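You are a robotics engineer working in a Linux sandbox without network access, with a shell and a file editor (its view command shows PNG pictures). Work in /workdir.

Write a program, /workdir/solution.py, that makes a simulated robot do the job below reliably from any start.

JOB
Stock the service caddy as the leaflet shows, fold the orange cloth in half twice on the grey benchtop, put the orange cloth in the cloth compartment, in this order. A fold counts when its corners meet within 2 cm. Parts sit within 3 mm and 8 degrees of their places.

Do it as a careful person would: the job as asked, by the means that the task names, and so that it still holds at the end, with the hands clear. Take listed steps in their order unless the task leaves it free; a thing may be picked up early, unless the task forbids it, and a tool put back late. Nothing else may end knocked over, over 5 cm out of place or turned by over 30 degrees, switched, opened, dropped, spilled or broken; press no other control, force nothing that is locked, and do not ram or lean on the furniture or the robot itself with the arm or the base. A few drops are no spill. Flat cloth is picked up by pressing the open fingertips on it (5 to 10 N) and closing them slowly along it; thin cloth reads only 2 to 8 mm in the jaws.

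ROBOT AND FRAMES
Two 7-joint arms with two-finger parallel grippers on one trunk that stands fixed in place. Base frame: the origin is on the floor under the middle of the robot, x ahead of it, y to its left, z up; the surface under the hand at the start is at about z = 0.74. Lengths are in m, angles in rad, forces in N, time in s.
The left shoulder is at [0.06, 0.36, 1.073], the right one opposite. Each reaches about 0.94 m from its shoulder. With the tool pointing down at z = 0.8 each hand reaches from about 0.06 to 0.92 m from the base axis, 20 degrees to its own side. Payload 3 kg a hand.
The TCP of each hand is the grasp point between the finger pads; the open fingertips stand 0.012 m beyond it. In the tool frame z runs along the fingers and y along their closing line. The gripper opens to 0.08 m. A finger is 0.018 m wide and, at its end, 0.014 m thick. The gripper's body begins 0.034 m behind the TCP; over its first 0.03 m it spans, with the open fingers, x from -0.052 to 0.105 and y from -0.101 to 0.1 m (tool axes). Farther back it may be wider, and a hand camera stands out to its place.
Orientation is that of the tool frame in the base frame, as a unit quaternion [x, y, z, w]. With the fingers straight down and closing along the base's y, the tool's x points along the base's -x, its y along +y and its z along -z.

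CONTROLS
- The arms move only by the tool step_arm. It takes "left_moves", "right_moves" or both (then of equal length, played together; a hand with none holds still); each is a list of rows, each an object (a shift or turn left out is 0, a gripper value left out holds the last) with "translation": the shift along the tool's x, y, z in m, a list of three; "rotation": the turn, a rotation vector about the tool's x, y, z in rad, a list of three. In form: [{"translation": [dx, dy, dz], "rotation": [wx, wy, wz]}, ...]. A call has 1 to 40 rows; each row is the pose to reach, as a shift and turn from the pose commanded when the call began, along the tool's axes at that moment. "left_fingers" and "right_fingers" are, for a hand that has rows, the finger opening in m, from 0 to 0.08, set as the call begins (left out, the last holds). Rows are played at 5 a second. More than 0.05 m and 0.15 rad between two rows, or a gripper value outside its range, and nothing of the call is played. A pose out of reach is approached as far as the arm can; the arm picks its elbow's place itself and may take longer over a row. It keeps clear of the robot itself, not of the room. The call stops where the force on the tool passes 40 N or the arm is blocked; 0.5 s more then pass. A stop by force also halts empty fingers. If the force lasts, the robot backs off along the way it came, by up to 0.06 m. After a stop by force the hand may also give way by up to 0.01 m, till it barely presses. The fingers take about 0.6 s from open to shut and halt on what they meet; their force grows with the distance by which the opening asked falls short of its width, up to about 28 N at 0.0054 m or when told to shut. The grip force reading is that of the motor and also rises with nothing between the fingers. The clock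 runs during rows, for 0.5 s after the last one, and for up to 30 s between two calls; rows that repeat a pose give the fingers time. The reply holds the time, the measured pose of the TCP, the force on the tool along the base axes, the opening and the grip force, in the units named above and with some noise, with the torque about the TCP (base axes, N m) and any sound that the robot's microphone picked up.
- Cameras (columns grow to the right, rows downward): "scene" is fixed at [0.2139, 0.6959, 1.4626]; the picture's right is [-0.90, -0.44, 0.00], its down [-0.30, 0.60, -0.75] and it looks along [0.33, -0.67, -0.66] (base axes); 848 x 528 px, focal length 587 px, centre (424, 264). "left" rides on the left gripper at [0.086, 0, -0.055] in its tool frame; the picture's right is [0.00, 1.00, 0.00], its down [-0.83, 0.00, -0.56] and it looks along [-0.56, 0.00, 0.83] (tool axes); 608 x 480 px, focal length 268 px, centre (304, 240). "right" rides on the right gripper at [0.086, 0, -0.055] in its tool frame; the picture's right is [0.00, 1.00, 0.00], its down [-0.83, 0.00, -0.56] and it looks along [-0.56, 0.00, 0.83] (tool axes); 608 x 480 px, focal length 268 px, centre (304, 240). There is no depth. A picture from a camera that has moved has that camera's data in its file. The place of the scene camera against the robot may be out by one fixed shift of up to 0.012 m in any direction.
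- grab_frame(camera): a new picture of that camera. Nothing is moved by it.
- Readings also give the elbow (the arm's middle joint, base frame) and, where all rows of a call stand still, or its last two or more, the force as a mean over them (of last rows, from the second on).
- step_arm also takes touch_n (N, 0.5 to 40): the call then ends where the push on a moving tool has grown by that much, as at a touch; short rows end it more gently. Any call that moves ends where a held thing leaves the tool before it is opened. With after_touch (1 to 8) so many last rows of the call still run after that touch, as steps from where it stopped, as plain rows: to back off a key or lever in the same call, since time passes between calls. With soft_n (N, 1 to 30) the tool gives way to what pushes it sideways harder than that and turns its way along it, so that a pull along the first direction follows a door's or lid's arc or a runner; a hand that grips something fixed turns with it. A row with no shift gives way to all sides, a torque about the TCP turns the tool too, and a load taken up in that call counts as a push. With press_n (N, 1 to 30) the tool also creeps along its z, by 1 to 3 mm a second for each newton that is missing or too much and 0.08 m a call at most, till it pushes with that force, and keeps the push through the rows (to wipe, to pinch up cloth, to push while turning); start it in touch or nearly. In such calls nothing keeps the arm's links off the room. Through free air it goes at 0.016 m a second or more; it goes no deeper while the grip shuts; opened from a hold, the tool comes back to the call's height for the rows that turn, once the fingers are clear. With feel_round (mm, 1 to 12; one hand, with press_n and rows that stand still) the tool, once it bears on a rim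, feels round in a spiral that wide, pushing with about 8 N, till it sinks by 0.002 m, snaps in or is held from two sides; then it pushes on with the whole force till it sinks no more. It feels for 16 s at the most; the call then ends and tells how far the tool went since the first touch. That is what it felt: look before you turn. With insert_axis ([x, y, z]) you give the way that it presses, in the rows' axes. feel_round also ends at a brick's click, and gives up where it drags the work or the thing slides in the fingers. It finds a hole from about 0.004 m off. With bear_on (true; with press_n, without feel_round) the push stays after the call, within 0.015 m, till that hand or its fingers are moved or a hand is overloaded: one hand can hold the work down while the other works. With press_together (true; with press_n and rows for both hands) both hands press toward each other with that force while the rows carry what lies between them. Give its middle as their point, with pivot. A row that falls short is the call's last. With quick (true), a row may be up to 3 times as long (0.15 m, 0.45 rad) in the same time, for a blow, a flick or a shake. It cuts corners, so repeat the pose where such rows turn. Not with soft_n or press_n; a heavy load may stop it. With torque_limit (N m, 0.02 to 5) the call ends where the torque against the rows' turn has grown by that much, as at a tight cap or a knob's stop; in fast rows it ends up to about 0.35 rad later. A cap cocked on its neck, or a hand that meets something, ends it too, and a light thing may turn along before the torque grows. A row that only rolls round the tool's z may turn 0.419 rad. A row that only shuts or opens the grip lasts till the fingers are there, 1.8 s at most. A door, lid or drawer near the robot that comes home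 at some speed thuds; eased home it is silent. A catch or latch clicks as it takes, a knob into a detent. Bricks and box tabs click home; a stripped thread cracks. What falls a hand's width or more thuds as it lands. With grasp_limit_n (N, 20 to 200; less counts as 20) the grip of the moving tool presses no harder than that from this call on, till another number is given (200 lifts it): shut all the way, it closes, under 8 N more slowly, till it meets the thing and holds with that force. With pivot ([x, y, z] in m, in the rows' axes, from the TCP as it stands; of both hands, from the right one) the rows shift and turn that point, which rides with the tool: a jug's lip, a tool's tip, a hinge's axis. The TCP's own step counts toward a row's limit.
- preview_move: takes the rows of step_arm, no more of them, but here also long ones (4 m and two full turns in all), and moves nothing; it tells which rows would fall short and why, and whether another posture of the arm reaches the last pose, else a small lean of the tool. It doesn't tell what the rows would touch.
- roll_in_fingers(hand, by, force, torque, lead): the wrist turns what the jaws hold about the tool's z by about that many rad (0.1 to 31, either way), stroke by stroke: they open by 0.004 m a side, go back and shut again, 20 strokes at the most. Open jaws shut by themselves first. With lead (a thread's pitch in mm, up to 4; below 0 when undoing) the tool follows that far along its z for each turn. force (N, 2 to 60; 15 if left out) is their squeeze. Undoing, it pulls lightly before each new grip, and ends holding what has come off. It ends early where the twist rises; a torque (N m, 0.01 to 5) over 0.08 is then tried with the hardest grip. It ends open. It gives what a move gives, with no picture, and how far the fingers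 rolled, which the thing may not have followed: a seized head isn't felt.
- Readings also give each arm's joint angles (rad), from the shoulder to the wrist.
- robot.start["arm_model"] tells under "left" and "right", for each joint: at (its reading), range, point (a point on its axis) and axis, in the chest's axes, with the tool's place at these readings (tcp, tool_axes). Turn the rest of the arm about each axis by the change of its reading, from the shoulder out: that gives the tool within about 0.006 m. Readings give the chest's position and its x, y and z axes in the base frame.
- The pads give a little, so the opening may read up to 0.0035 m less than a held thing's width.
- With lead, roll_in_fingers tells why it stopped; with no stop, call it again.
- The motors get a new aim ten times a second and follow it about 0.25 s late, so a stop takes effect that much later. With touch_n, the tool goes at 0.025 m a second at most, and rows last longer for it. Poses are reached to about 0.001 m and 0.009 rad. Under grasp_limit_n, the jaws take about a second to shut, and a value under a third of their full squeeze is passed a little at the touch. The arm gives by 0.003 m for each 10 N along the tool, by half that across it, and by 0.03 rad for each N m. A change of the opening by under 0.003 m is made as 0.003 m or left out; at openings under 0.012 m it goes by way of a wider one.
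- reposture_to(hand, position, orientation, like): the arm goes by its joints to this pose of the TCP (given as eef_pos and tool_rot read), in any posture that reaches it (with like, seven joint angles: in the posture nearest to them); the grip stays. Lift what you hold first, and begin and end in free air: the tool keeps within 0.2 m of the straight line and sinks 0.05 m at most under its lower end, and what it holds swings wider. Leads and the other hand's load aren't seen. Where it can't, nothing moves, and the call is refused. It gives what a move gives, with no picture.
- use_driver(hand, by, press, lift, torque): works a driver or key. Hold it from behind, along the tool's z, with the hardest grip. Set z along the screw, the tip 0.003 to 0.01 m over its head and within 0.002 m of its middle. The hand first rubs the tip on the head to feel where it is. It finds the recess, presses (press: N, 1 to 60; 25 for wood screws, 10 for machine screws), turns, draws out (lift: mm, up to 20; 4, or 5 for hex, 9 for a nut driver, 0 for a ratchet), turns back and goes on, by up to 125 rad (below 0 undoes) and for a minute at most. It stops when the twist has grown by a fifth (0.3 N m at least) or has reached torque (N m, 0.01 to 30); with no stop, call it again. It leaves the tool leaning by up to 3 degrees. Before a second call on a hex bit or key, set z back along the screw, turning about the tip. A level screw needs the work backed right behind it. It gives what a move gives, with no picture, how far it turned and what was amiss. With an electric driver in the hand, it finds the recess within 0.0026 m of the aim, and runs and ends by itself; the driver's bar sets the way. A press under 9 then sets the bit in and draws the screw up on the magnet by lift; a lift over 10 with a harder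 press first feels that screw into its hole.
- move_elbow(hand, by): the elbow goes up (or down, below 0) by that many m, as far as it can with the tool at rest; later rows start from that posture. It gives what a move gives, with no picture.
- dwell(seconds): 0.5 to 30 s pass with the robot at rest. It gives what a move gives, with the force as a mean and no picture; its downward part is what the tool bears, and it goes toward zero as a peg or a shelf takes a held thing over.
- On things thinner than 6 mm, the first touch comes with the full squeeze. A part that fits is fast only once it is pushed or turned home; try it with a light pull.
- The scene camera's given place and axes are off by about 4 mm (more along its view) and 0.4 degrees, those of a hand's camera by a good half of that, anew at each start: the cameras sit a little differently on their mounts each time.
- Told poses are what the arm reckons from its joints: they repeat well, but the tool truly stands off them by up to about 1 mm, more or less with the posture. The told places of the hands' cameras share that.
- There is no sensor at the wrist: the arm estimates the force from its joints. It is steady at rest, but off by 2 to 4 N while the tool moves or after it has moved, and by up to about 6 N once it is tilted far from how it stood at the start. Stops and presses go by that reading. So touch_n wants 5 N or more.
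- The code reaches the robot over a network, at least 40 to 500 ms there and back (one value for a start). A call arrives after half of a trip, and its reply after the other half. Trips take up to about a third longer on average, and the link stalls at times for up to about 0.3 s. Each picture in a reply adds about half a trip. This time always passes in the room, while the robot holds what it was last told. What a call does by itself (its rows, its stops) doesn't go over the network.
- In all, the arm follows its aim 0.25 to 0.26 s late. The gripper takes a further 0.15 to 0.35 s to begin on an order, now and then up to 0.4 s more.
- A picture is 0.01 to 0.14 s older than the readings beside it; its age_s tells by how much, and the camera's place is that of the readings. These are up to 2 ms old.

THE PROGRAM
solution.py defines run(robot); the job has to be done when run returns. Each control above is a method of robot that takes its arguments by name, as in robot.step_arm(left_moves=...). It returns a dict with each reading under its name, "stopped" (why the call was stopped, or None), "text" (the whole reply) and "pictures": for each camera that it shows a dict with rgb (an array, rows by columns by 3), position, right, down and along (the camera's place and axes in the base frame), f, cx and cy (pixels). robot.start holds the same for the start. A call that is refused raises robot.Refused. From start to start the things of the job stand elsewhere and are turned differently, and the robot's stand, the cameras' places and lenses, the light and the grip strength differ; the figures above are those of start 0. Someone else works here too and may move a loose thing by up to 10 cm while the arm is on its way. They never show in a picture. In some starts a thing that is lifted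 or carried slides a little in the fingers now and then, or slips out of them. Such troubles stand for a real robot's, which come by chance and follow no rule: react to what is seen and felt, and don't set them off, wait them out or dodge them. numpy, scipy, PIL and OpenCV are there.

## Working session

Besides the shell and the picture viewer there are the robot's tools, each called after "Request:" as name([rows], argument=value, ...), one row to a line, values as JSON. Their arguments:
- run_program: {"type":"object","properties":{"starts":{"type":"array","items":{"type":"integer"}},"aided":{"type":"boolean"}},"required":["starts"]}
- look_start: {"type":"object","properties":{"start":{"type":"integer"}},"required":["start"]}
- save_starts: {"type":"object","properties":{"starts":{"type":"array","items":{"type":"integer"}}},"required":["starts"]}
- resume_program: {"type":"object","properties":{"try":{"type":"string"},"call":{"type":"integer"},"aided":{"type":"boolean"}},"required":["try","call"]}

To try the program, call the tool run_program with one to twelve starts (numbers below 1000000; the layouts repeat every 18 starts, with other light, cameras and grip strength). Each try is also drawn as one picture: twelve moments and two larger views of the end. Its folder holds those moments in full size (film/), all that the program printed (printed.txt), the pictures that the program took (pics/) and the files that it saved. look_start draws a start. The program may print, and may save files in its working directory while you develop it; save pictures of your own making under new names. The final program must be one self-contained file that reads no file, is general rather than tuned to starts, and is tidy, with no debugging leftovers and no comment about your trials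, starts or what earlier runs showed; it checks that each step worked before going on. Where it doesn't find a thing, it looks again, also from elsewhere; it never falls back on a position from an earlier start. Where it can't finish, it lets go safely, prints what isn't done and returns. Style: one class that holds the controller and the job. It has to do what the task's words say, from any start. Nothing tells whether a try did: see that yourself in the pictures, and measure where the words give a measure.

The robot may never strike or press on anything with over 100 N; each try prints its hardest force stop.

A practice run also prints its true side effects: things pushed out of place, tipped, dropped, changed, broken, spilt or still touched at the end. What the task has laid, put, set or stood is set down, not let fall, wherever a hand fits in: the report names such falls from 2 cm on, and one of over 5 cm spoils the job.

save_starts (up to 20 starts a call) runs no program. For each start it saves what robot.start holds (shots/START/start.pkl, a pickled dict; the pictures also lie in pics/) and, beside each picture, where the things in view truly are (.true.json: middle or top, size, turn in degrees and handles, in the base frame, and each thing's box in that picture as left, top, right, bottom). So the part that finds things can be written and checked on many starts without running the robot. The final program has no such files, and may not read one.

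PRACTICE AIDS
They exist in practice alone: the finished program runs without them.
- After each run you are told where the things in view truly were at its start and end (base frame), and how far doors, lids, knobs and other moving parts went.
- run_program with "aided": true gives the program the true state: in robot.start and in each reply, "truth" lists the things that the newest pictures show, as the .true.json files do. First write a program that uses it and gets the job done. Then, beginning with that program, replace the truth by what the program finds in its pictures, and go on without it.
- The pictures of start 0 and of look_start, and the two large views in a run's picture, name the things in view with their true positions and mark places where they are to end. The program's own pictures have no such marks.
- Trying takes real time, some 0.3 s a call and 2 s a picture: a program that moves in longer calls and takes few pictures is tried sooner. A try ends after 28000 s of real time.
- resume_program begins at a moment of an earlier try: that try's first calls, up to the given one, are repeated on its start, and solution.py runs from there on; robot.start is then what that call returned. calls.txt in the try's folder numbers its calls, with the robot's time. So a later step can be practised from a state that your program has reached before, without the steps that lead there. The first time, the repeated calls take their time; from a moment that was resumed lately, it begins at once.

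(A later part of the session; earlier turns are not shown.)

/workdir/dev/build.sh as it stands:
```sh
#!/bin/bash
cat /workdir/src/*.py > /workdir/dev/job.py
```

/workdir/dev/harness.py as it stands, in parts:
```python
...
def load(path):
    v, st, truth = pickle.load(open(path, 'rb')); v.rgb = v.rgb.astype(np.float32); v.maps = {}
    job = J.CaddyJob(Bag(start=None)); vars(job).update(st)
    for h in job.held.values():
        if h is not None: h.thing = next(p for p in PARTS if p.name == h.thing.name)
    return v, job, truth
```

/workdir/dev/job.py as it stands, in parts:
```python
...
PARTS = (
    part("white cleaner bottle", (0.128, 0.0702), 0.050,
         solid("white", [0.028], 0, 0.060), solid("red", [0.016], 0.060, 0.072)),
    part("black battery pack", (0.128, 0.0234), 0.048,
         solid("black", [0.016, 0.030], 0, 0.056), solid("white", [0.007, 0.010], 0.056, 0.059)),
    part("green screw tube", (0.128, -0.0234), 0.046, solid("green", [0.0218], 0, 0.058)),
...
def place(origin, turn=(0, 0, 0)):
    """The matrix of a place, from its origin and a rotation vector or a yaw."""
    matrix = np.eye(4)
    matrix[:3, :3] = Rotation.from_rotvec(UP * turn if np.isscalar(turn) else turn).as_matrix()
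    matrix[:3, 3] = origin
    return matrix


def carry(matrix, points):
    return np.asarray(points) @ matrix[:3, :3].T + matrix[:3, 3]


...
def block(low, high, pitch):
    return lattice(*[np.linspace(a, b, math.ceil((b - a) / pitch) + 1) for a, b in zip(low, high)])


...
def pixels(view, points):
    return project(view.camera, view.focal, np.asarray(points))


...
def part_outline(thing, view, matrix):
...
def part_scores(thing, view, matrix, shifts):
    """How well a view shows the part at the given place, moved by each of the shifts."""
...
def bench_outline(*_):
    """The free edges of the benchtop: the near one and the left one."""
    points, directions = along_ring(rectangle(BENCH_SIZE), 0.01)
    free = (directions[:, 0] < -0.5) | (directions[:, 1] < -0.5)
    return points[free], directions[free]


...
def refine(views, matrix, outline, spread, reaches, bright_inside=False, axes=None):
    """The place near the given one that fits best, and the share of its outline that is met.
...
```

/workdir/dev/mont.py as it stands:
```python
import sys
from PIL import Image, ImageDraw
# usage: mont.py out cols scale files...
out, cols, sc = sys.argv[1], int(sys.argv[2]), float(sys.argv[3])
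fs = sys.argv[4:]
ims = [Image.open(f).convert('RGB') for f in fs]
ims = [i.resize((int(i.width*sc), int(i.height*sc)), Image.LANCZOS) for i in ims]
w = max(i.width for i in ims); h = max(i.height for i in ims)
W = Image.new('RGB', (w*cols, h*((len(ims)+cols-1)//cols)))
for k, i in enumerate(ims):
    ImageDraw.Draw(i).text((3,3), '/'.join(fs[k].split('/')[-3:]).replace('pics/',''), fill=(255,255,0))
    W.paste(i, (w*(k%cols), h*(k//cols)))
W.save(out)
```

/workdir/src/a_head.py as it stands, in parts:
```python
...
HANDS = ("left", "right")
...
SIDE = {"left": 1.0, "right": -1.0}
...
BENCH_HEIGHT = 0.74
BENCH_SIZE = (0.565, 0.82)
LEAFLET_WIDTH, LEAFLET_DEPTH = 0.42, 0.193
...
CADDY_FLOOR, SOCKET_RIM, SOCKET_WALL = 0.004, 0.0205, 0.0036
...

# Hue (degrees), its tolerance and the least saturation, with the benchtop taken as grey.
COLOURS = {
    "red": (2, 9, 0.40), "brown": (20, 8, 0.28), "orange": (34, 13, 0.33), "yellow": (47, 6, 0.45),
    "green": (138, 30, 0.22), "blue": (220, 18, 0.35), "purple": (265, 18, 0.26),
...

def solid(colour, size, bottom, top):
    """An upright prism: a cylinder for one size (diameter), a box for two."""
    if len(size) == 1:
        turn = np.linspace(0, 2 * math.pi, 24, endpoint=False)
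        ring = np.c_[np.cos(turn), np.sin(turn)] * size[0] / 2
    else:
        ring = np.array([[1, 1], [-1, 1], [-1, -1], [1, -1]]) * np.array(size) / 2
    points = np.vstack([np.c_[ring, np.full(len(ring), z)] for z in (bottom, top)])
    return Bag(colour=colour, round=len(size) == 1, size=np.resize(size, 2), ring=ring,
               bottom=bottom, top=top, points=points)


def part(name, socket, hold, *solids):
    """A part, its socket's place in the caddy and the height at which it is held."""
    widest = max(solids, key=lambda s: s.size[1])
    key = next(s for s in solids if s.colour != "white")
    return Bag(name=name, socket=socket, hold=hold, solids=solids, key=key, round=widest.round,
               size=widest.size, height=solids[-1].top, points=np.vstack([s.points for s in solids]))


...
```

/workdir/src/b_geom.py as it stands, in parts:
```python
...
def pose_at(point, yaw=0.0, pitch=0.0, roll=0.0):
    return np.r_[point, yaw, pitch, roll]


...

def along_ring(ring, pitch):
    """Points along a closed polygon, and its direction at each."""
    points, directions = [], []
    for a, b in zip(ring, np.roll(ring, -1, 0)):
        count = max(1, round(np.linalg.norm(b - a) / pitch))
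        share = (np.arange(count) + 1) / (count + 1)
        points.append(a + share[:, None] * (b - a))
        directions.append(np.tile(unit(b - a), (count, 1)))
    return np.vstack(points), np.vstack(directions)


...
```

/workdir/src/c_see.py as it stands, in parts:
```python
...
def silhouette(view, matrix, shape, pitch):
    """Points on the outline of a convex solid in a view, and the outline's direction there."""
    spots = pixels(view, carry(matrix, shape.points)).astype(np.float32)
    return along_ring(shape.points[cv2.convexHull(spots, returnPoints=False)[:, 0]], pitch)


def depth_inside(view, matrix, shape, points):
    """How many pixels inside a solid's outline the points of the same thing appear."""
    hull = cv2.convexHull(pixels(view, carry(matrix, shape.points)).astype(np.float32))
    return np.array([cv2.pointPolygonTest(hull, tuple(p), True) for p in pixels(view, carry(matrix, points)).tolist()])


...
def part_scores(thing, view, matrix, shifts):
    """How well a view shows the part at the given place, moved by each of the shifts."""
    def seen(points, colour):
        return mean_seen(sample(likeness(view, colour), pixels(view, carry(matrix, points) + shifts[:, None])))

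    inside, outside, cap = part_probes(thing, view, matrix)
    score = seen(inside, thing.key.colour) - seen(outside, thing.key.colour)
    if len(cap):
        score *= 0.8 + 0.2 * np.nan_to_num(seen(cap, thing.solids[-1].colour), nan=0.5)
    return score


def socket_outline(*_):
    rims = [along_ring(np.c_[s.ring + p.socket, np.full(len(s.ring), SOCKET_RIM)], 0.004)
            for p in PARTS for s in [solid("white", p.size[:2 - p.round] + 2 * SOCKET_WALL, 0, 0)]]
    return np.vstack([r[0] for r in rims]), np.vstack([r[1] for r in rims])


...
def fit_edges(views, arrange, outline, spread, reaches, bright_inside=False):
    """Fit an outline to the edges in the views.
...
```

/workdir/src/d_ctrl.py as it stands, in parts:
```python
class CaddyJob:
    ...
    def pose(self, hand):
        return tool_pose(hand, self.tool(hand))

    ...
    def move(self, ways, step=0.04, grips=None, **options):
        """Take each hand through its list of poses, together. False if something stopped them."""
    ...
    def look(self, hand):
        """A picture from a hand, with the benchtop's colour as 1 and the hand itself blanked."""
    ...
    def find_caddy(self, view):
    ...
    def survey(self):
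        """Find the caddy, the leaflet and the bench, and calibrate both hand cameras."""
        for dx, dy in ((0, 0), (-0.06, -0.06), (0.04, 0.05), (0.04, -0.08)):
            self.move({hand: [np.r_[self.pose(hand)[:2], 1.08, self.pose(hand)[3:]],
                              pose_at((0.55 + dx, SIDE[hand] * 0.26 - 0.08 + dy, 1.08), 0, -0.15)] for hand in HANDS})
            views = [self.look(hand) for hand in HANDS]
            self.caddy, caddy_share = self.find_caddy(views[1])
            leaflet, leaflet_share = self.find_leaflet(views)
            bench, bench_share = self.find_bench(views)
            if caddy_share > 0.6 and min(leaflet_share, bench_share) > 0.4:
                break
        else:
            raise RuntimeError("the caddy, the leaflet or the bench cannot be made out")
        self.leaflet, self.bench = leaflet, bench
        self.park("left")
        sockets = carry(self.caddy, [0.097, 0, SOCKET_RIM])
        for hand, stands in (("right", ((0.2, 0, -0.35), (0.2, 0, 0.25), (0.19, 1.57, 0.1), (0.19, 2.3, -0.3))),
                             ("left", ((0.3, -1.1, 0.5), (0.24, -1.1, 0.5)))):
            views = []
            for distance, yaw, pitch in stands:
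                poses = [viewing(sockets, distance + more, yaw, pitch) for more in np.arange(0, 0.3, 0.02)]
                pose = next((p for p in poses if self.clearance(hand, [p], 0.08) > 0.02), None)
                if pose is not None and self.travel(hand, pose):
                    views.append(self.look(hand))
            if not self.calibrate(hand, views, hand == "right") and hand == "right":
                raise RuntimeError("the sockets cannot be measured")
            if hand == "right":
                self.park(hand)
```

Request:
run_program(starts=[0,12,17], aided=true)

```text
start 0: the program ran to its end; ended at 47 s after 26 calls; force stops 0; side effects: none; picture: runs/006_start0/film.png
truly, at the start (base frame, m): white cleaner bottle middle [0.739, 0.281, 0.776], turned -87.0 degrees; black battery pack middle [0.481, 0.226, 0.769], turned -85.0 degrees; green screw tube middle [0.579, 0.274, 0.769], turned -154.0 degrees; brown oil bottle middle [0.428, 0.224, 0.77], turned -32.0 degrees; yellow grease pot middle [0.646, 0.203, 0.76], turned 83.0 degrees; purple fuse box middle [0.45, 0.021, 0.76], turned -17.0 degrees; blue servo tester middle [0.528, 0.068, 0.767], turned 132.0 degrees; red horn box middle [0.642, 0.092, 0.761], turned 133.0 degrees; orange cloth middle [0.563, -0.093, 0.757], its own corners [[0.652, -0.069, 0.741], [0.584, -0.129, 0.74], [0.512, -0.116, 0.777], [0.596, -0.027, 0.746]], 22% lying open; grey benchtop top [0.642, -0.075, 0.74], turned -90.0 degrees; cloth compartment top [0.496, -0.353, 0.744], turned -90.0 degrees; service caddy middle [0.555, -0.353, 0.752], turned -90.0 degrees; service caddy leaflet middle [0.8, -0.012, 0.873], turned -92.0 degrees
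truly, at the end (base frame, m): white cleaner bottle middle [0.739, 0.281, 0.776], turned -87.0 degrees; black battery pack middle [0.481, 0.226, 0.769], turned -85.0 degrees; green screw tube middle [0.579, 0.274, 0.769], turned -154.0 degrees; brown oil bottle middle [0.428, 0.224, 0.77], turned -32.0 degrees; yellow grease pot middle [0.646, 0.203, 0.76], turned 83.0 degrees; purple fuse box middle [0.45, 0.021, 0.76], turned -17.0 degrees; blue servo tester middle [0.528, 0.068, 0.767], turned 132.0 degrees; red horn box middle [0.642, 0.092, 0.761], turned 133.0 degrees; orange cloth middle [0.563, -0.093, 0.757], its own corners [[0.652, -0.069, 0.741], [0.584, -0.129, 0.74], [0.512, -0.116, 0.777], [0.596, -0.027, 0.746]], 22% lying open; grey benchtop top [0.642, -0.075, 0.74], turned -90.0 degrees; cloth compartment top [0.496, -0.353, 0.744], turned -90.0 degrees; service caddy middle [0.555, -0.353, 0.752], turned -90.0 degrees; teal t-shirt middle [0.555, -0.721, 0.779], its own corners (two of the hem, then the upper outer ends) [[0.55, -0.802, 0.746], [0.532, -0.726, 0.745], [0.653, -0.705, 0.745], [0.482, -0.782, 0.747]], the middle of its top edge [0.608, -0.629, 0.746], 17% lying open; service caddy leaflet middle [0.8, -0.012, 0.873], turned -92.0 degrees; white basket middle [0.565, -0.73, 0.78], turned 0.0 degrees
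OK 44

start 12: the program ran to its end; ended at 37 s after 23 calls; force stops 0; side effects: none; picture: runs/006_start12/film.png
truly, at the start (base frame, m): white cleaner bottle middle [0.38, 0.059, 0.776], turned 60.0 degrees; black battery pack middle [0.579, 0.038, 0.769], turned 19.0 degrees; green screw tube middle [0.327, 0.048, 0.769], turned 25.0 degrees; brown oil bottle middle [0.337, -0.136, 0.77], turned -127.0 degrees; yellow grease pot middle [0.705, 0.097, 0.76], turned -39.0 degrees; purple fuse box middle [0.455, 0.07, 0.76], turned 64.0 degrees; blue servo tester middle [0.364, -0.023, 0.767], turned -97.0 degrees; red horn box middle [0.589, 0.171, 0.761], turned -106.0 degrees; orange cloth middle [0.467, -0.157, 0.76], its own corners [[0.568, -0.165, 0.742], [0.515, -0.214, 0.741], [0.387, -0.186, 0.741], [0.484, -0.073, 0.741]], 24% lying open; grey benchtop top [0.543, -0.225, 0.74], turned -90.0 degrees; cloth compartment top [0.396, -0.503, 0.744], turned -90.0 degrees; service caddy middle [0.455, -0.503, 0.752], turned -90.0 degrees; service caddy leaflet middle [0.736, -0.19, 0.873], turned -91.0 degrees
truly, at the end (base frame, m): white cleaner bottle middle [0.38, 0.059, 0.776], turned 60.0 degrees; black battery pack middle [0.579, 0.038, 0.769], turned 19.0 degrees; green screw tube middle [0.327, 0.048, 0.769], turned 25.0 degrees; brown oil bottle middle [0.337, -0.136, 0.77], turned -127.0 degrees; yellow grease pot middle [0.705, 0.097, 0.76], turned -39.0 degrees; purple fuse box middle [0.455, 0.07, 0.76], turned 64.0 degrees; blue servo tester middle [0.364, -0.023, 0.767], turned -97.0 degrees; red horn box middle [0.589, 0.171, 0.761], turned -106.0 degrees; orange cloth middle [0.467, -0.157, 0.76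], its own corners [[0.568, -0.165, 0.742], [0.515, -0.214, 0.741], [0.387, -0.186, 0.741], [0.484, -0.073, 0.741]], 24% lying open; grey benchtop top [0.543, -0.225, 0.74], turned -90.0 degrees; cloth compartment top [0.396, -0.503, 0.744], turned -90.0 degrees; service caddy middle [0.455, -0.503, 0.752], turned -90.0 degrees; teal t-shirt middle [0.455, -0.871, 0.779], its own corners (two of the hem, then the upper outer ends) [[0.451, -0.952, 0.746], [0.433, -0.876, 0.745], [0.554, -0.854, 0.745], [0.382, -0.932, 0.747]], the middle of its top edge [0.508, -0.779, 0.746], 17% lying open; white basket middle [0.465, -0.88, 0.78], turned 0.0 degrees; service caddy leaflet middle [0.736, -0.19, 0.873], turned -91.0 degrees
OK 34

start 17: the program ran to its end; ended at 42 s after 23 calls; force stops 0; side effects: none; picture: runs/006_start17/film.png
truly, at the start (base frame, m): white cleaner bottle middle [0.703, 0.238, 0.776], turned -40.0 degrees; black battery pack middle [0.556, 0.091, 0.769], turned 62.0 degrees; green screw tube middle [0.508, 0.196, 0.769], turned 67.0 degrees; brown oil bottle middle [0.56, 0.314, 0.77], turned 122.0 degrees; yellow grease pot middle [0.766, 0.261, 0.76], turned -78.0 degrees; purple fuse box middle [0.531, 0.146, 0.76], turned -118.0 degrees; blue servo tester middle [0.714, 0.047, 0.767], turned -60.0 degrees; red horn box middle [0.694, 0.126, 0.761], turned 161.0 degrees; orange cloth middle [0.509, -0.018, 0.755], its own corners [[0.628, -0.036, 0.741], [0.552, -0.079, 0.741], [0.472, -0.027, 0.741], [0.493, 0.09, 0.749]], 31% lying open; grey benchtop top [0.693, -0.075, 0.74], turned -90.0 degrees; cloth compartment top [0.546, -0.353, 0.744], turned -90.0 degrees; service caddy middle [0.605, -0.353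, 0.752], turned -90.0 degrees; service caddy leaflet middle [0.881, -0.025, 0.873], turned -90.0 degrees
truly, at the end (base frame, m): white cleaner bottle middle [0.703, 0.238, 0.776], turned -40.0 degrees; black battery pack middle [0.556, 0.091, 0.769], turned 62.0 degrees; green screw tube middle [0.508, 0.196, 0.769], turned 67.0 degrees; brown oil bottle middle [0.56, 0.314, 0.77], turned 122.0 degrees; yellow grease pot middle [0.766, 0.261, 0.76], turned -78.0 degrees; purple fuse box middle [0.531, 0.146, 0.76], turned -118.0 degrees; blue servo tester middle [0.714, 0.047, 0.767], turned -60.0 degrees; red horn box middle [0.694, 0.126, 0.761], turned 161.0 degrees; orange cloth middle [0.509, -0.018, 0.755], its own corners [[0.628, -0.036, 0.741], [0.552, -0.079, 0.741], [0.472, -0.027, 0.741], [0.493, 0.09, 0.749]], 31% lying open; grey benchtop top [0.693, -0.075, 0.74], turned -90.0 degrees; cloth compartment top [0.546, -0.353, 0.744], turned -90.0 degrees; service caddy middle [0.605, -0.353, 0.752], turned -90.0 degrees; teal t-shirt middle [0.605, -0.721, 0.779], its own corners (two of the hem, then the upper outer ends) [[0.601, -0.801, 0.746], [0.583, -0.726, 0.745], [0.704, -0.704, 0.745], [0.532, -0.782, 0.747]], the middle of its top edge [0.658, -0.629, 0.746], 17% lying open; service caddy leaflet middle [0.881, -0.025, 0.873], turned -90.0 degrees; white basket middle [0.615, -0.73, 0.78], turned 0.0 degrees
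truly, parts that move: door lever turns from 0 (shut) to 40 (open) degrees: -0 at the start, -0 to -0 on the way, -0 at the end
OK 35
```

```bash
cd /workdir; grep -v "  \. \|refine\|look" runs/006_start12/log.txt | cut -c1-230 | grep -v "travel\|search"; for s in 0 17; do grep "find_\|calibrate\|scan ->" runs/006_start$s/log.txt | cut -c1-260; done; python3 dev/mont.py /tmp/a.png 4 0.65 $(ls runs/006_start12/pics/*.png | tail -n +4)
```

```text
   3    2.0 find_caddy view -> ([[ 0.4546 -0.5042  0.74  ] yaw 0.0 tilt 0.0], 0.7545)  
   3    2.0 find_leaflet (view, view) -> ([[ 0.6413 -0.1898  0.74  ] yaw -1.0 tilt 0.0], 0.8140)  
   3    2.0 find_bench (view, view) -> ([[ 0.6139 -0.216   0.74  ] yaw 0.3 tilt 0.0], 0.7606)  
  12   17.2 calibrate right (view, view, view, view) True -> True [-0.3766 -0.8005  4.1459] [ 0.4301  0.7835 -0.2249] caddy [[ 0.4545 -0.503   0.7402] yaw 0.0 tilt 0.0] 
  17   27.9 calibrate left (view, view) False -> True [ 0.9118 -3.2521  3.604 ] [1.7226 0.0075 1.1286] caddy [[ 0.4545 -0.503   0.7402] yaw 0.0 tilt 0.0] 
  17   27.9 survey -> None  cpu 1.5
  17   27.9 >> scan
  23   36.9 scan -> None {'white': [-1.2, 0.5], 'green': [-1.6, -0.5], 'brown': [-1.3, -0.1], 'purple': [-2.1, 0.9], 'blue': [-1.9, -4.8], 'red': [-2.6, -3.4]} cpu 1.3
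   3    2.6 find_caddy view -> ([[ 0.5548 -0.3522  0.74  ] yaw 0.0 tilt 0.0], 0.8318)  
   3    2.6 find_leaflet (view, view) -> ([[ 0.7043 -0.0131  0.74  ] yaw -1.8 tilt 0.0], 0.5870)  
   3    2.6 find_bench (view, view) -> ([[ 0.6854 -0.0731  0.74  ] yaw -0.1 tilt 0.0], 0.3827)  
   6    6.4 find_caddy view -> ([[ 0.5553 -0.3514  0.74  ] yaw 0.1 tilt 0.0], 0.8500)  
   6    6.4 find_leaflet (view, view) -> ([[ 0.7041 -0.0148  0.74  ] yaw -1.3 tilt 0.0], 0.6067)  
   6    6.4 find_bench (view, view) -> ([[ 0.6295 -0.0743  0.74  ] yaw 0.1 tilt 0.0], 0.6190)  
  15   24.9 calibrate right (view, view, view, view) True -> True [-0.8305 -0.9653  5.3072] [-0.4623 -0.7143 -0.6457] caddy [[ 0.555  -0.3542  0.7406] yaw 0.2 tilt 0.0] 
  20   36.7 calibrate left (view, view) False -> True [ 1.0904  2.0815 -3.9775] [-1.8701  2.599  -0.9425] caddy [[ 0.555  -0.3542  0.7406] yaw 0.2 tilt 0.0] 
  26   46.5 scan -> None {'white': [2.4, -2.1], 'black': [2.2, -1.1], 'green': [2.4, -1.2], 'brown': [2.3, -1.9], 'yellow': [2.3, -1.4], 'purple': [2.9, -1.3], 'blue': [1.6, -2.0], 'red': [1.5, -1.3]} cpu 1.3
   3    1.7 find_caddy view -> ([[ 0.607  -0.3488  0.74  ] yaw -0.1 tilt 0.0], 0.9591)  
   3    1.7 find_leaflet (view, view) -> ([[ 0.7883 -0.0219  0.74  ] yaw 0.0 tilt 0.0], 0.8306)  
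   3    1.7 find_bench (view, view) -> ([[ 0.6843 -0.0639  0.74  ] yaw 0.3 tilt 0.0], 0.7546)  
  12   19.3 calibrate right (view, view, view, view) True -> True [-1.8477 -0.7742 -0.3749] [ 1.946  -0.5048 -0.1038] caddy [[ 0.6057 -0.3521  0.7403] yaw 0.0 tilt 0.0] 
  17   31.4 calibrate left (view, view) False -> True [ 0.1282 -0.0502  3.5029] [-0.4109  0.0737  0.8634] caddy [[ 0.6057 -0.3521  0.7403] yaw 0.0 tilt 0.0] 
  23   41.4 scan -> None {'white': [2.3, 1.7], 'black': [2.4, 1.2], 'green': [2.3, 1.2], 'brown': [1.7, 1.3], 'yellow': [1.8, 0.9], 'purple': [1.3, -0.7], 'blue': [3.2, 1.3], 'red': [2.7, 2.2]} cpu 1.4
```

View /tmp/a.png

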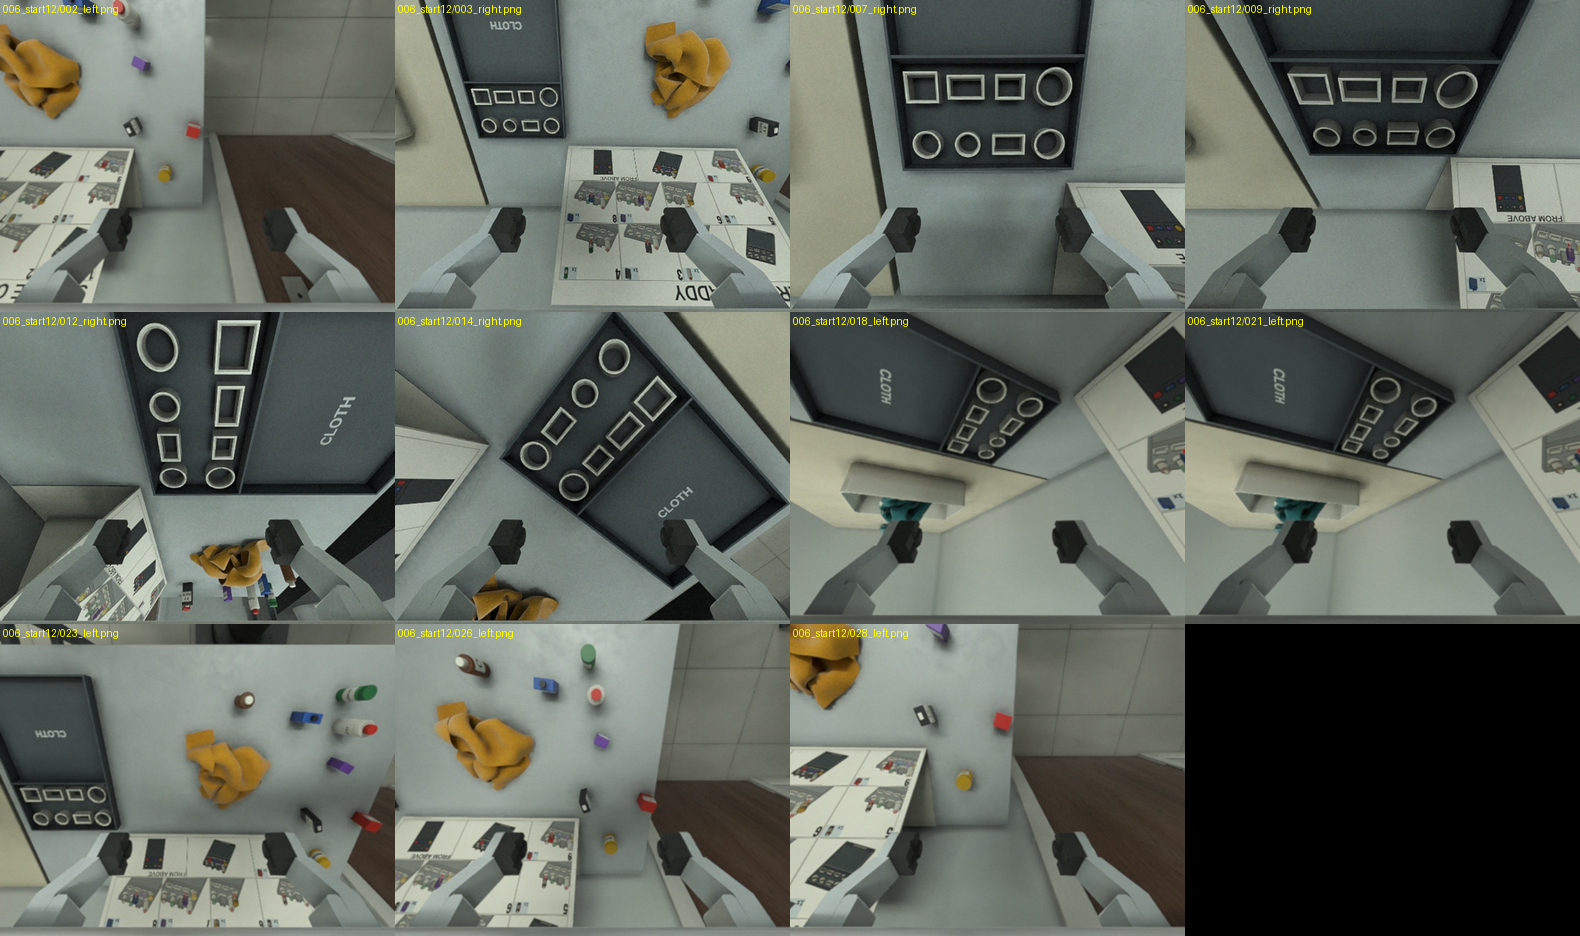

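```bash
cd /workdir; cat > dev/t2.py <<'EOF'
import glob
from harness import *
from PIL import Image
for s in (12,0,17):
    fs=sorted(glob.glob(f'runs/006_start{s}/views/*.pkl'))[-3:]
    L=[load(f) for f in fs]; views=[l[0] for l in L]; job=L[-1][1]; T=L[-1][2]
    B=place(T['grey benchtop']['top'])
    pts,d=bench_outline()
    b,sh=refine(views,B,bench_outline,(0.02,0.02,0,0,0,0.01),(12,8,4,2),True); print('bench',b[:3,3]-B[:3,3],sh)
    for th in PARTS:
        t=T[th.name]; M=place([*t['centre'][:2],.74],np.radians(t['yaw']-90))
        print(th.name[:6],[part_scores(th,v,M,block((-.003,-.003,0),(.003,.003,0),.003)).max().round(2).item() for v in views],end=' ')
    print()
    if s==12:
        v=views[2]
        for n in ('yellow grease pot','black battery pack'):
            u=pixels(v,T[n]['centre']).astype(int)
            hsv=cv2.cvtColor(np.nan_to_num(v.rgb),cv2.COLOR_RGB2HSV)[u[1]-1,u[0]-12:u[0]+13:2]; print(hsv.T.round(2))
# part dims
G=pickle.load(open('dev/geo.pkl','rb'))
def mk(p):
    told=place(p['position']); told[:3,:3]=Rotation.from_matrix(np.c_[p['right'],p['down'],p['along']]).as_matrix()
    rgb=cv2.GaussianBlur(p['rgb'].astype(np.float32),(0,0),.6); rgb/=np.median(rgb[100:300].reshape(-1,3),0); rgb[305:]=np.nan
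    return Bag(told=told,camera=told@place([0.0011,0.0021,-0.004],[-.0019,.0026,-.001]),rgb=rgb,maps={},focal=np.array([p['f'],p['cx']-.5,p['cy']-.5]))
T=load(sorted(glob.glob(f'runs/006_start0/views/*.pkl'))[-1])[2]
W=Image.new('RGB',(1600,600))
for i,th in enumerate(PARTS):
    n=th.name.split()[0]; vs=[mk(G[n+j][0]) for j in '01']; t=T[th.name]; M=place([*t['centre'][:2],.74],np.radians(t['yaw']-90))
    M2,sh=refine(vs,M,lambda v,m:part_outline(th,v,m),(.003,.003,.003,0,0,0 if th.round else .1),(5,3,2,1.5))
    print(n,(M2[:3,3]-M[:3,3])*1000,sh)
    for j,v in enumerate(vs):
        im=cv2.resize(np.nan_to_num(v.rgb*140).clip(0,255).astype(np.uint8),None,fx=3,fy=3,interpolation=cv2.INTER_CUBIC)
        for a in pixels(v,carry(M2,part_outline(th,v,M2)[0])): cv2.circle(im,tuple(((a+.5)*3).astype(int).tolist()),1,(255,255,0),-1)
        u,w=(pixels(v,t['centre'])*3).astype(int)
        W.paste(Image.fromarray(im).crop((u-100,w-150,u+100,w+150)).rotate(180),(200*i,300*j))
W.save('/tmp/a.png')
EOF
python3 dev/t2.py
```

```text
bench [-0.0096  0.0075  0.    ] 0.6963350785340314
white  [0.81, 0.99, nan] black  [0.43, 0.61, 0.49] green  [0.47, 0.41, nan] brown  [0.54, 0.49, nan] yellow [0.33, 0.41, 0.61] purple [0.81, 0.68, 0.54] blue s [0.72, 0.47, nan] red ho [0.77, 0.72, 0.89] 
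[[39.44 42.93 43.44 43.57 43.91 43.54 43.36 43.51 43.18 43.2  43.16 42.1  39.49]
 [ 0.45  0.72  0.79  0.79  0.79  0.78  0.79  0.79  0.79  0.79  0.76  0.68  0.39]
 [ 0.94  1.    1.01  1.02  1.01  1.02  1.02  1.02  1.02  1.01  0.94  0.78  0.66]]
[[ 31.67  27.74  25.71  35.08  44.44 231.43  65.22  34.12  26.57  25.22  37.02  60.   135.  ]
 [  0.06   0.06   0.06   0.06   0.03   0.01   0.01   0.03   0.04   0.04   0.03   0.01   0.02]
 [  1.22   1.44   1.39   0.96   0.41   0.33   0.42   0.8    0.97   0.91   0.78   0.55   0.42]]
bench [-0.0072  0.006   0.    ] 0.8671875
white  [nan, 0.84, 0.86] black  [0.54, 0.64, 0.35] green  [0.78, 0.73, 0.88] brown  [0.39, 0.7, nan] yellow [0.73, 0.78, 0.75] purple [0.58, 0.62, nan] blue s [0.49, 0.88, 0.69] red ho [nan, 0.68, 0.7] 
bench [-0.0075  0.0095  0.    ] 0.9482071713147411
white  [0.81, 0.91, 0.92] black  [0.57, 0.56, 0.78] green  [0.72, 0.97, nan] brown  [0.78, 0.89, 0.49] yellow [0.63, 0.56, 0.7] purple [0.9, 0.64, 0.85] blue s [0.55, 0.6, 0.75] red ho [nan, 0.92, 0.7] 
white [ 1.4364 -1.7894 -1.4569] 0.8913043478260869
black [ 0.8891 -1.401  -0.8176] 0.675531914893617
green [ 1.9433 -1.2345 -1.3347] 0.9207317073170732
brown [ 1.077  -1.8682 -2.8708] 0.8188976377952756
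yellow [ 0.9853 -1.0299 -1.2053] 0.8295454545454546
purple [ 2.4943 -2.3927 -2.5608] 0.7926829268292683
blue [ 1.5909 -2.0561 -0.8464] 0.6775510204081633
red [ 1.2078 -2.2034 -2.2743] 0.75
```

View /tmp/a.png

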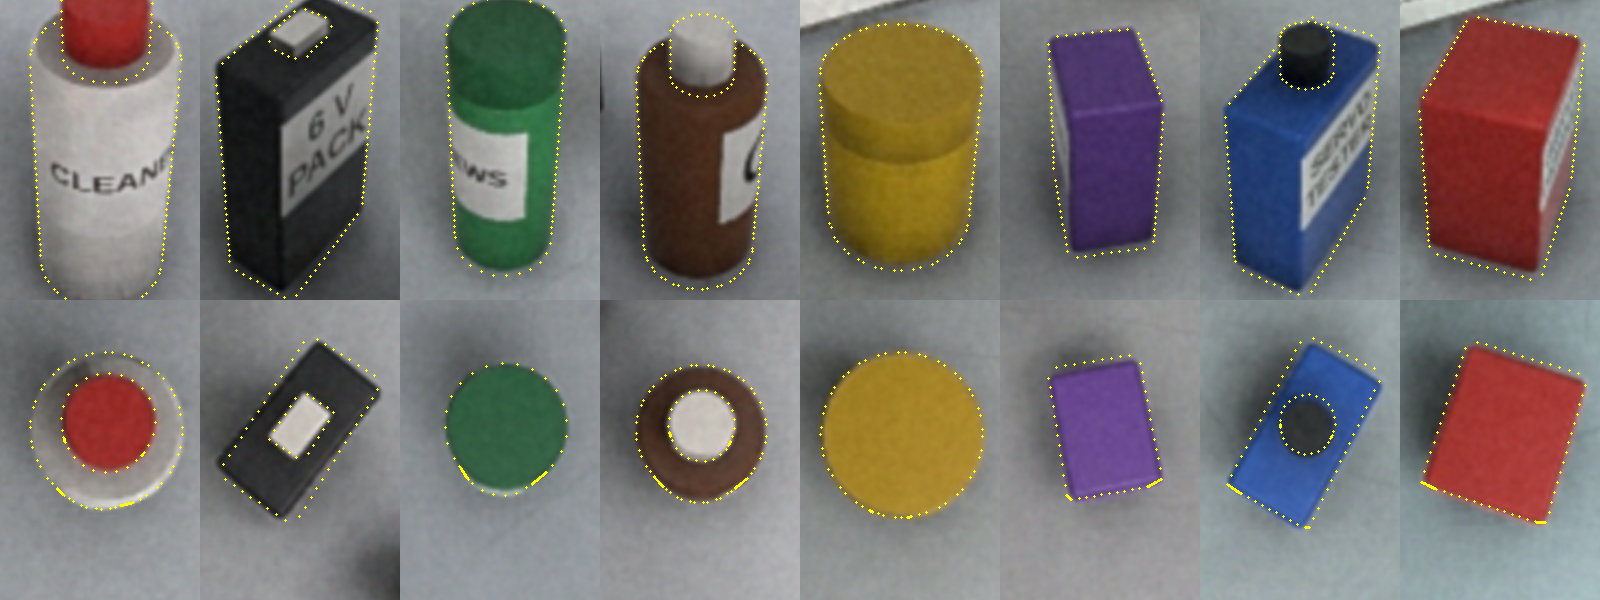

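```bash
cd /workdir; python3 - <<'EOF'
import re
def sub(f,a,b):
    s=open(f).read(); assert a in s,(f,a); open(f,'w').write(s.replace(a,b))
sub('src/a_head.py','BENCH_SIZE = (0.565, 0.82)','BENCH_SIZE = (0.58, 0.835)')
sub('src/a_head.py','"yellow": (47, 6, 0.45)','"yellow": (46.5, 6, 0.45)')
s=open('src/a_head.py').read()
a=s.index('def solid('); b=s.index('def part(')
s=s[:a]+'''def solid(colour, size, bottom, top, bevel=0.0007):
    """An upright prism with blunt edges: a cylinder for one size (diameter), a box for two."""
    def ring(inset):
        if len(size) == 1:
            turn = np.linspace(0, 2 * math.pi, 24, endpoint=False)
            return np.c_[np.cos(turn), np.sin(turn)] * (size[0] / 2 - inset)
        return np.array([[1, 1], [-1, 1], [-1, -1], [1, -1]]) * (np.array(size) / 2 - inset - bevel / 2)

    levels = ((bevel, bottom), (0, bottom + bevel), (0, top - bevel), (bevel, top))
    points = np.vstack([np.c_[ring(inset), np.full(len(ring(0)), z)] for inset, z in levels])
    return Bag(colour=colour, round=len(size) == 1, size=np.resize(size, 2), ring=ring(0),
               bottom=bottom, top=top, points=points)


'''+s[b:]
open('src/a_head.py','w').write(s)
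sub('src/c_see.py','2 * SOCKET_WALL, 0, 0)','2 * SOCKET_WALL, 0, 0, 0)')
sub('src/c_see.py','''    return along_ring(shape.points[cv2.convexHull(spots, returnPoints=False)[:, 0]], pitch)''','''    ring = shape.points[cv2.convexHull(spots, returnPoints=False)[:, 0]]
    return along_ring(ring, pitch, 0.0012)''')
sub('src/b_geom.py','''def along_ring(ring, pitch):
    """Points along a closed polygon, and its direction at each."""''','''def along_ring(ring, pitch, shortest=0.0):
    """Points along the sides of a closed polygon that are long enough, and its direction at each."""''')
sub('src/b_geom.py','''        count = max(1, round(np.linalg.norm(b - a) / pitch))
''','''        length = np.linalg.norm(b - a)
        count = max(int(length > shortest), round(length / pitch))
''')
sub('src/c_see.py','score = seen(inside, thing.key.colour) - seen(outside, thing.key.colour)','''shown = seen(inside, thing.key.colour)
    score = 0.5 * shown + 0.5 * np.minimum(1, shown / LABEL_FREE) - 1.2 * seen(outside, thing.key.colour)''')
sub('src/a_head.py','''# Hue (deg''','''LABEL_FREE = 0.55  # the share of a part's picture that its label leaves to its colour at the least
# Hue (deg''')
s=open('src/d_ctrl.py').read()
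a=s.index('        for dx, dy in ((0, 0), (-0.06'); b=s.index('            leaflet, leaflet_share')
s=s[:a]+'''        self.move({hand: [np.r_[self.pose(hand)[:2], 1.1, self.pose(hand)[3:]]] for hand in HANDS})
        for aside in (0, -0.07, 0.06):
            views = []
            for x, pitch in ((0.44, -0.3), (0.58, -0.15)):
                self.move({hand: [pose_at((x, SIDE[hand] * 0.26 - 0.08 + aside, 1.1), 0, pitch)] for hand in HANDS})
                views += [self.look(hand) for hand in HANDS]
            self.caddy, caddy_share = self.find_caddy(views[-1])
'''+s[b:]
s=s.replace("caddy_share > 0.6 and","caddy_share > 0.5 and")
open('src/d_ctrl.py','w').write(s)
EOF
dev/build.sh
cat > dev/t3.py <<'EOF'
# fit part dims + left mount jointly on geo.pkl
import glob
from harness import *
G=pickle.load(open('dev/geo.pkl','rb'))
def mk(p):
    told=place(p['position']); told[:3,:3]=Rotation.from_matrix(np.c_[p['right'],p['down'],p['along']]).as_matrix()
    rgb=cv2.GaussianBlur(p['rgb'].astype(np.float32),(0,0),.6); rgb/=np.median(rgb[100:300].reshape(-1,3),0); rgb[305:]=np.nan
    return Bag(told=told,camera=told,rgb=rgb,maps={},focal=np.array([p['f'],p['cx']-.5,p['cy']-.5]))
T=load(sorted(glob.glob(f'runs/006_start0/views/*.pkl'))[-1])[2]
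vs=[]
for i,th in enumerate(PARTS):
    n=th.name.split()[0]; t=T[th.name]
    for j in '01':
        v=mk(G[n+j][0]); v.i=i; v.M=place([*t['centre'][:2],.74],np.radians(t['yaw']-90)); vs.append(v)
m0=place([0.0011,0.0021,-0.004],[-.0019,.0026,-.001])
arr=lambda s,v:(v.told@m0@place(s[:3],s[3:6]),place([*s[6+3*v.i:8+3*v.i],0])@v.M@place((0,0,0),s[8+3*v.i]))
def out(v,m):
    v.camera=v.told@m0; return part_outline(PARTS[v.i],v,m)
s,sh=fit_edges(vs,arr,out,[.003]*6+[.0004,.0004,.02]*8,(6,4,3,2,1.5)); print(s[:6],sh)
for i,th in enumerate(PARTS):
    V=[v for v in vs if v.i==i]
    for v in V: v.camera,v.M=arr(s,v)
    for k,sol in enumerate(th.solids):
        H=sol.top-sol.bottom
        def a2(q,v):
            S=np.eye(4); S[0,0]=1+q[0]/sol.size[0]; S[1,1]=1+q[0 if sol.round else 1]/sol.size[1]; S[2,2]=1+(q[3]-q[2])/H; S[2,3]=q[2]+sol.bottom*(1-S[2,2])
            return v.camera,v.M@S
        def o2(v,m):
            p,d=silhouette(v,m,sol,.001)
            if k==0 and len(th.solids)>1:
                c=depth_inside(v,m,th.solids[1],p)<-2; p,d=p[c],d[c]
            return p,d
        q,sh=fit_edges(V,a2,o2,[.001]*4,(4,3,2,1.5))
        print(th.name,k,'size',(sol.size+q[[0,0 if sol.round else 1]])*1000,'z',(np.array([sol.bottom,sol.top])+q[2:])*1000,round(sh,2))
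EOF
python3 dev/t3.py
```

```text
[ 0.0009 -0.0002 -0.0039  0.002  -0.0003  0.0013] 0.9099462365591398
white cleaner bottle 0 size [28.1235 28.1235] z [ 0.0714 61.1831] 0.94
white cleaner bottle 1 size [15.6153 15.6153] z [61.7288 72.2565] 0.92
black battery pack 0 size [15.9785 29.8937] z [-0.6814 55.8262] 0.97
black battery pack 1 size [ 7.1245 11.0784] z [55.2026 59.4571] 0.94
green screw tube 0 size [21.8497 21.8497] z [-0.5808 57.9824] 0.97
brown oil bottle 0 size [24.8451 24.8451] z [-0.163  49.1728] 0.97
brown oil bottle 1 size [12.3704 12.3704] z [49.4539 59.7804] 0.87
yellow grease pot 0 size [30.9278 30.9278] z [ 0.0241 39.903 ] 0.96
purple fuse box 0 size [18.0606 23.2713] z [-0.9392 40.0388] 0.9
blue servo tester 0 size [16.9714 32.2068] z [-0.1514 46.0433] 0.96
blue servo tester 1 size [9.7288 9.7288] z [45.829 54.598] 0.99
red horn box 0 size [24.3227 27.4857] z [-0.6339 41.9462] 0.91
```

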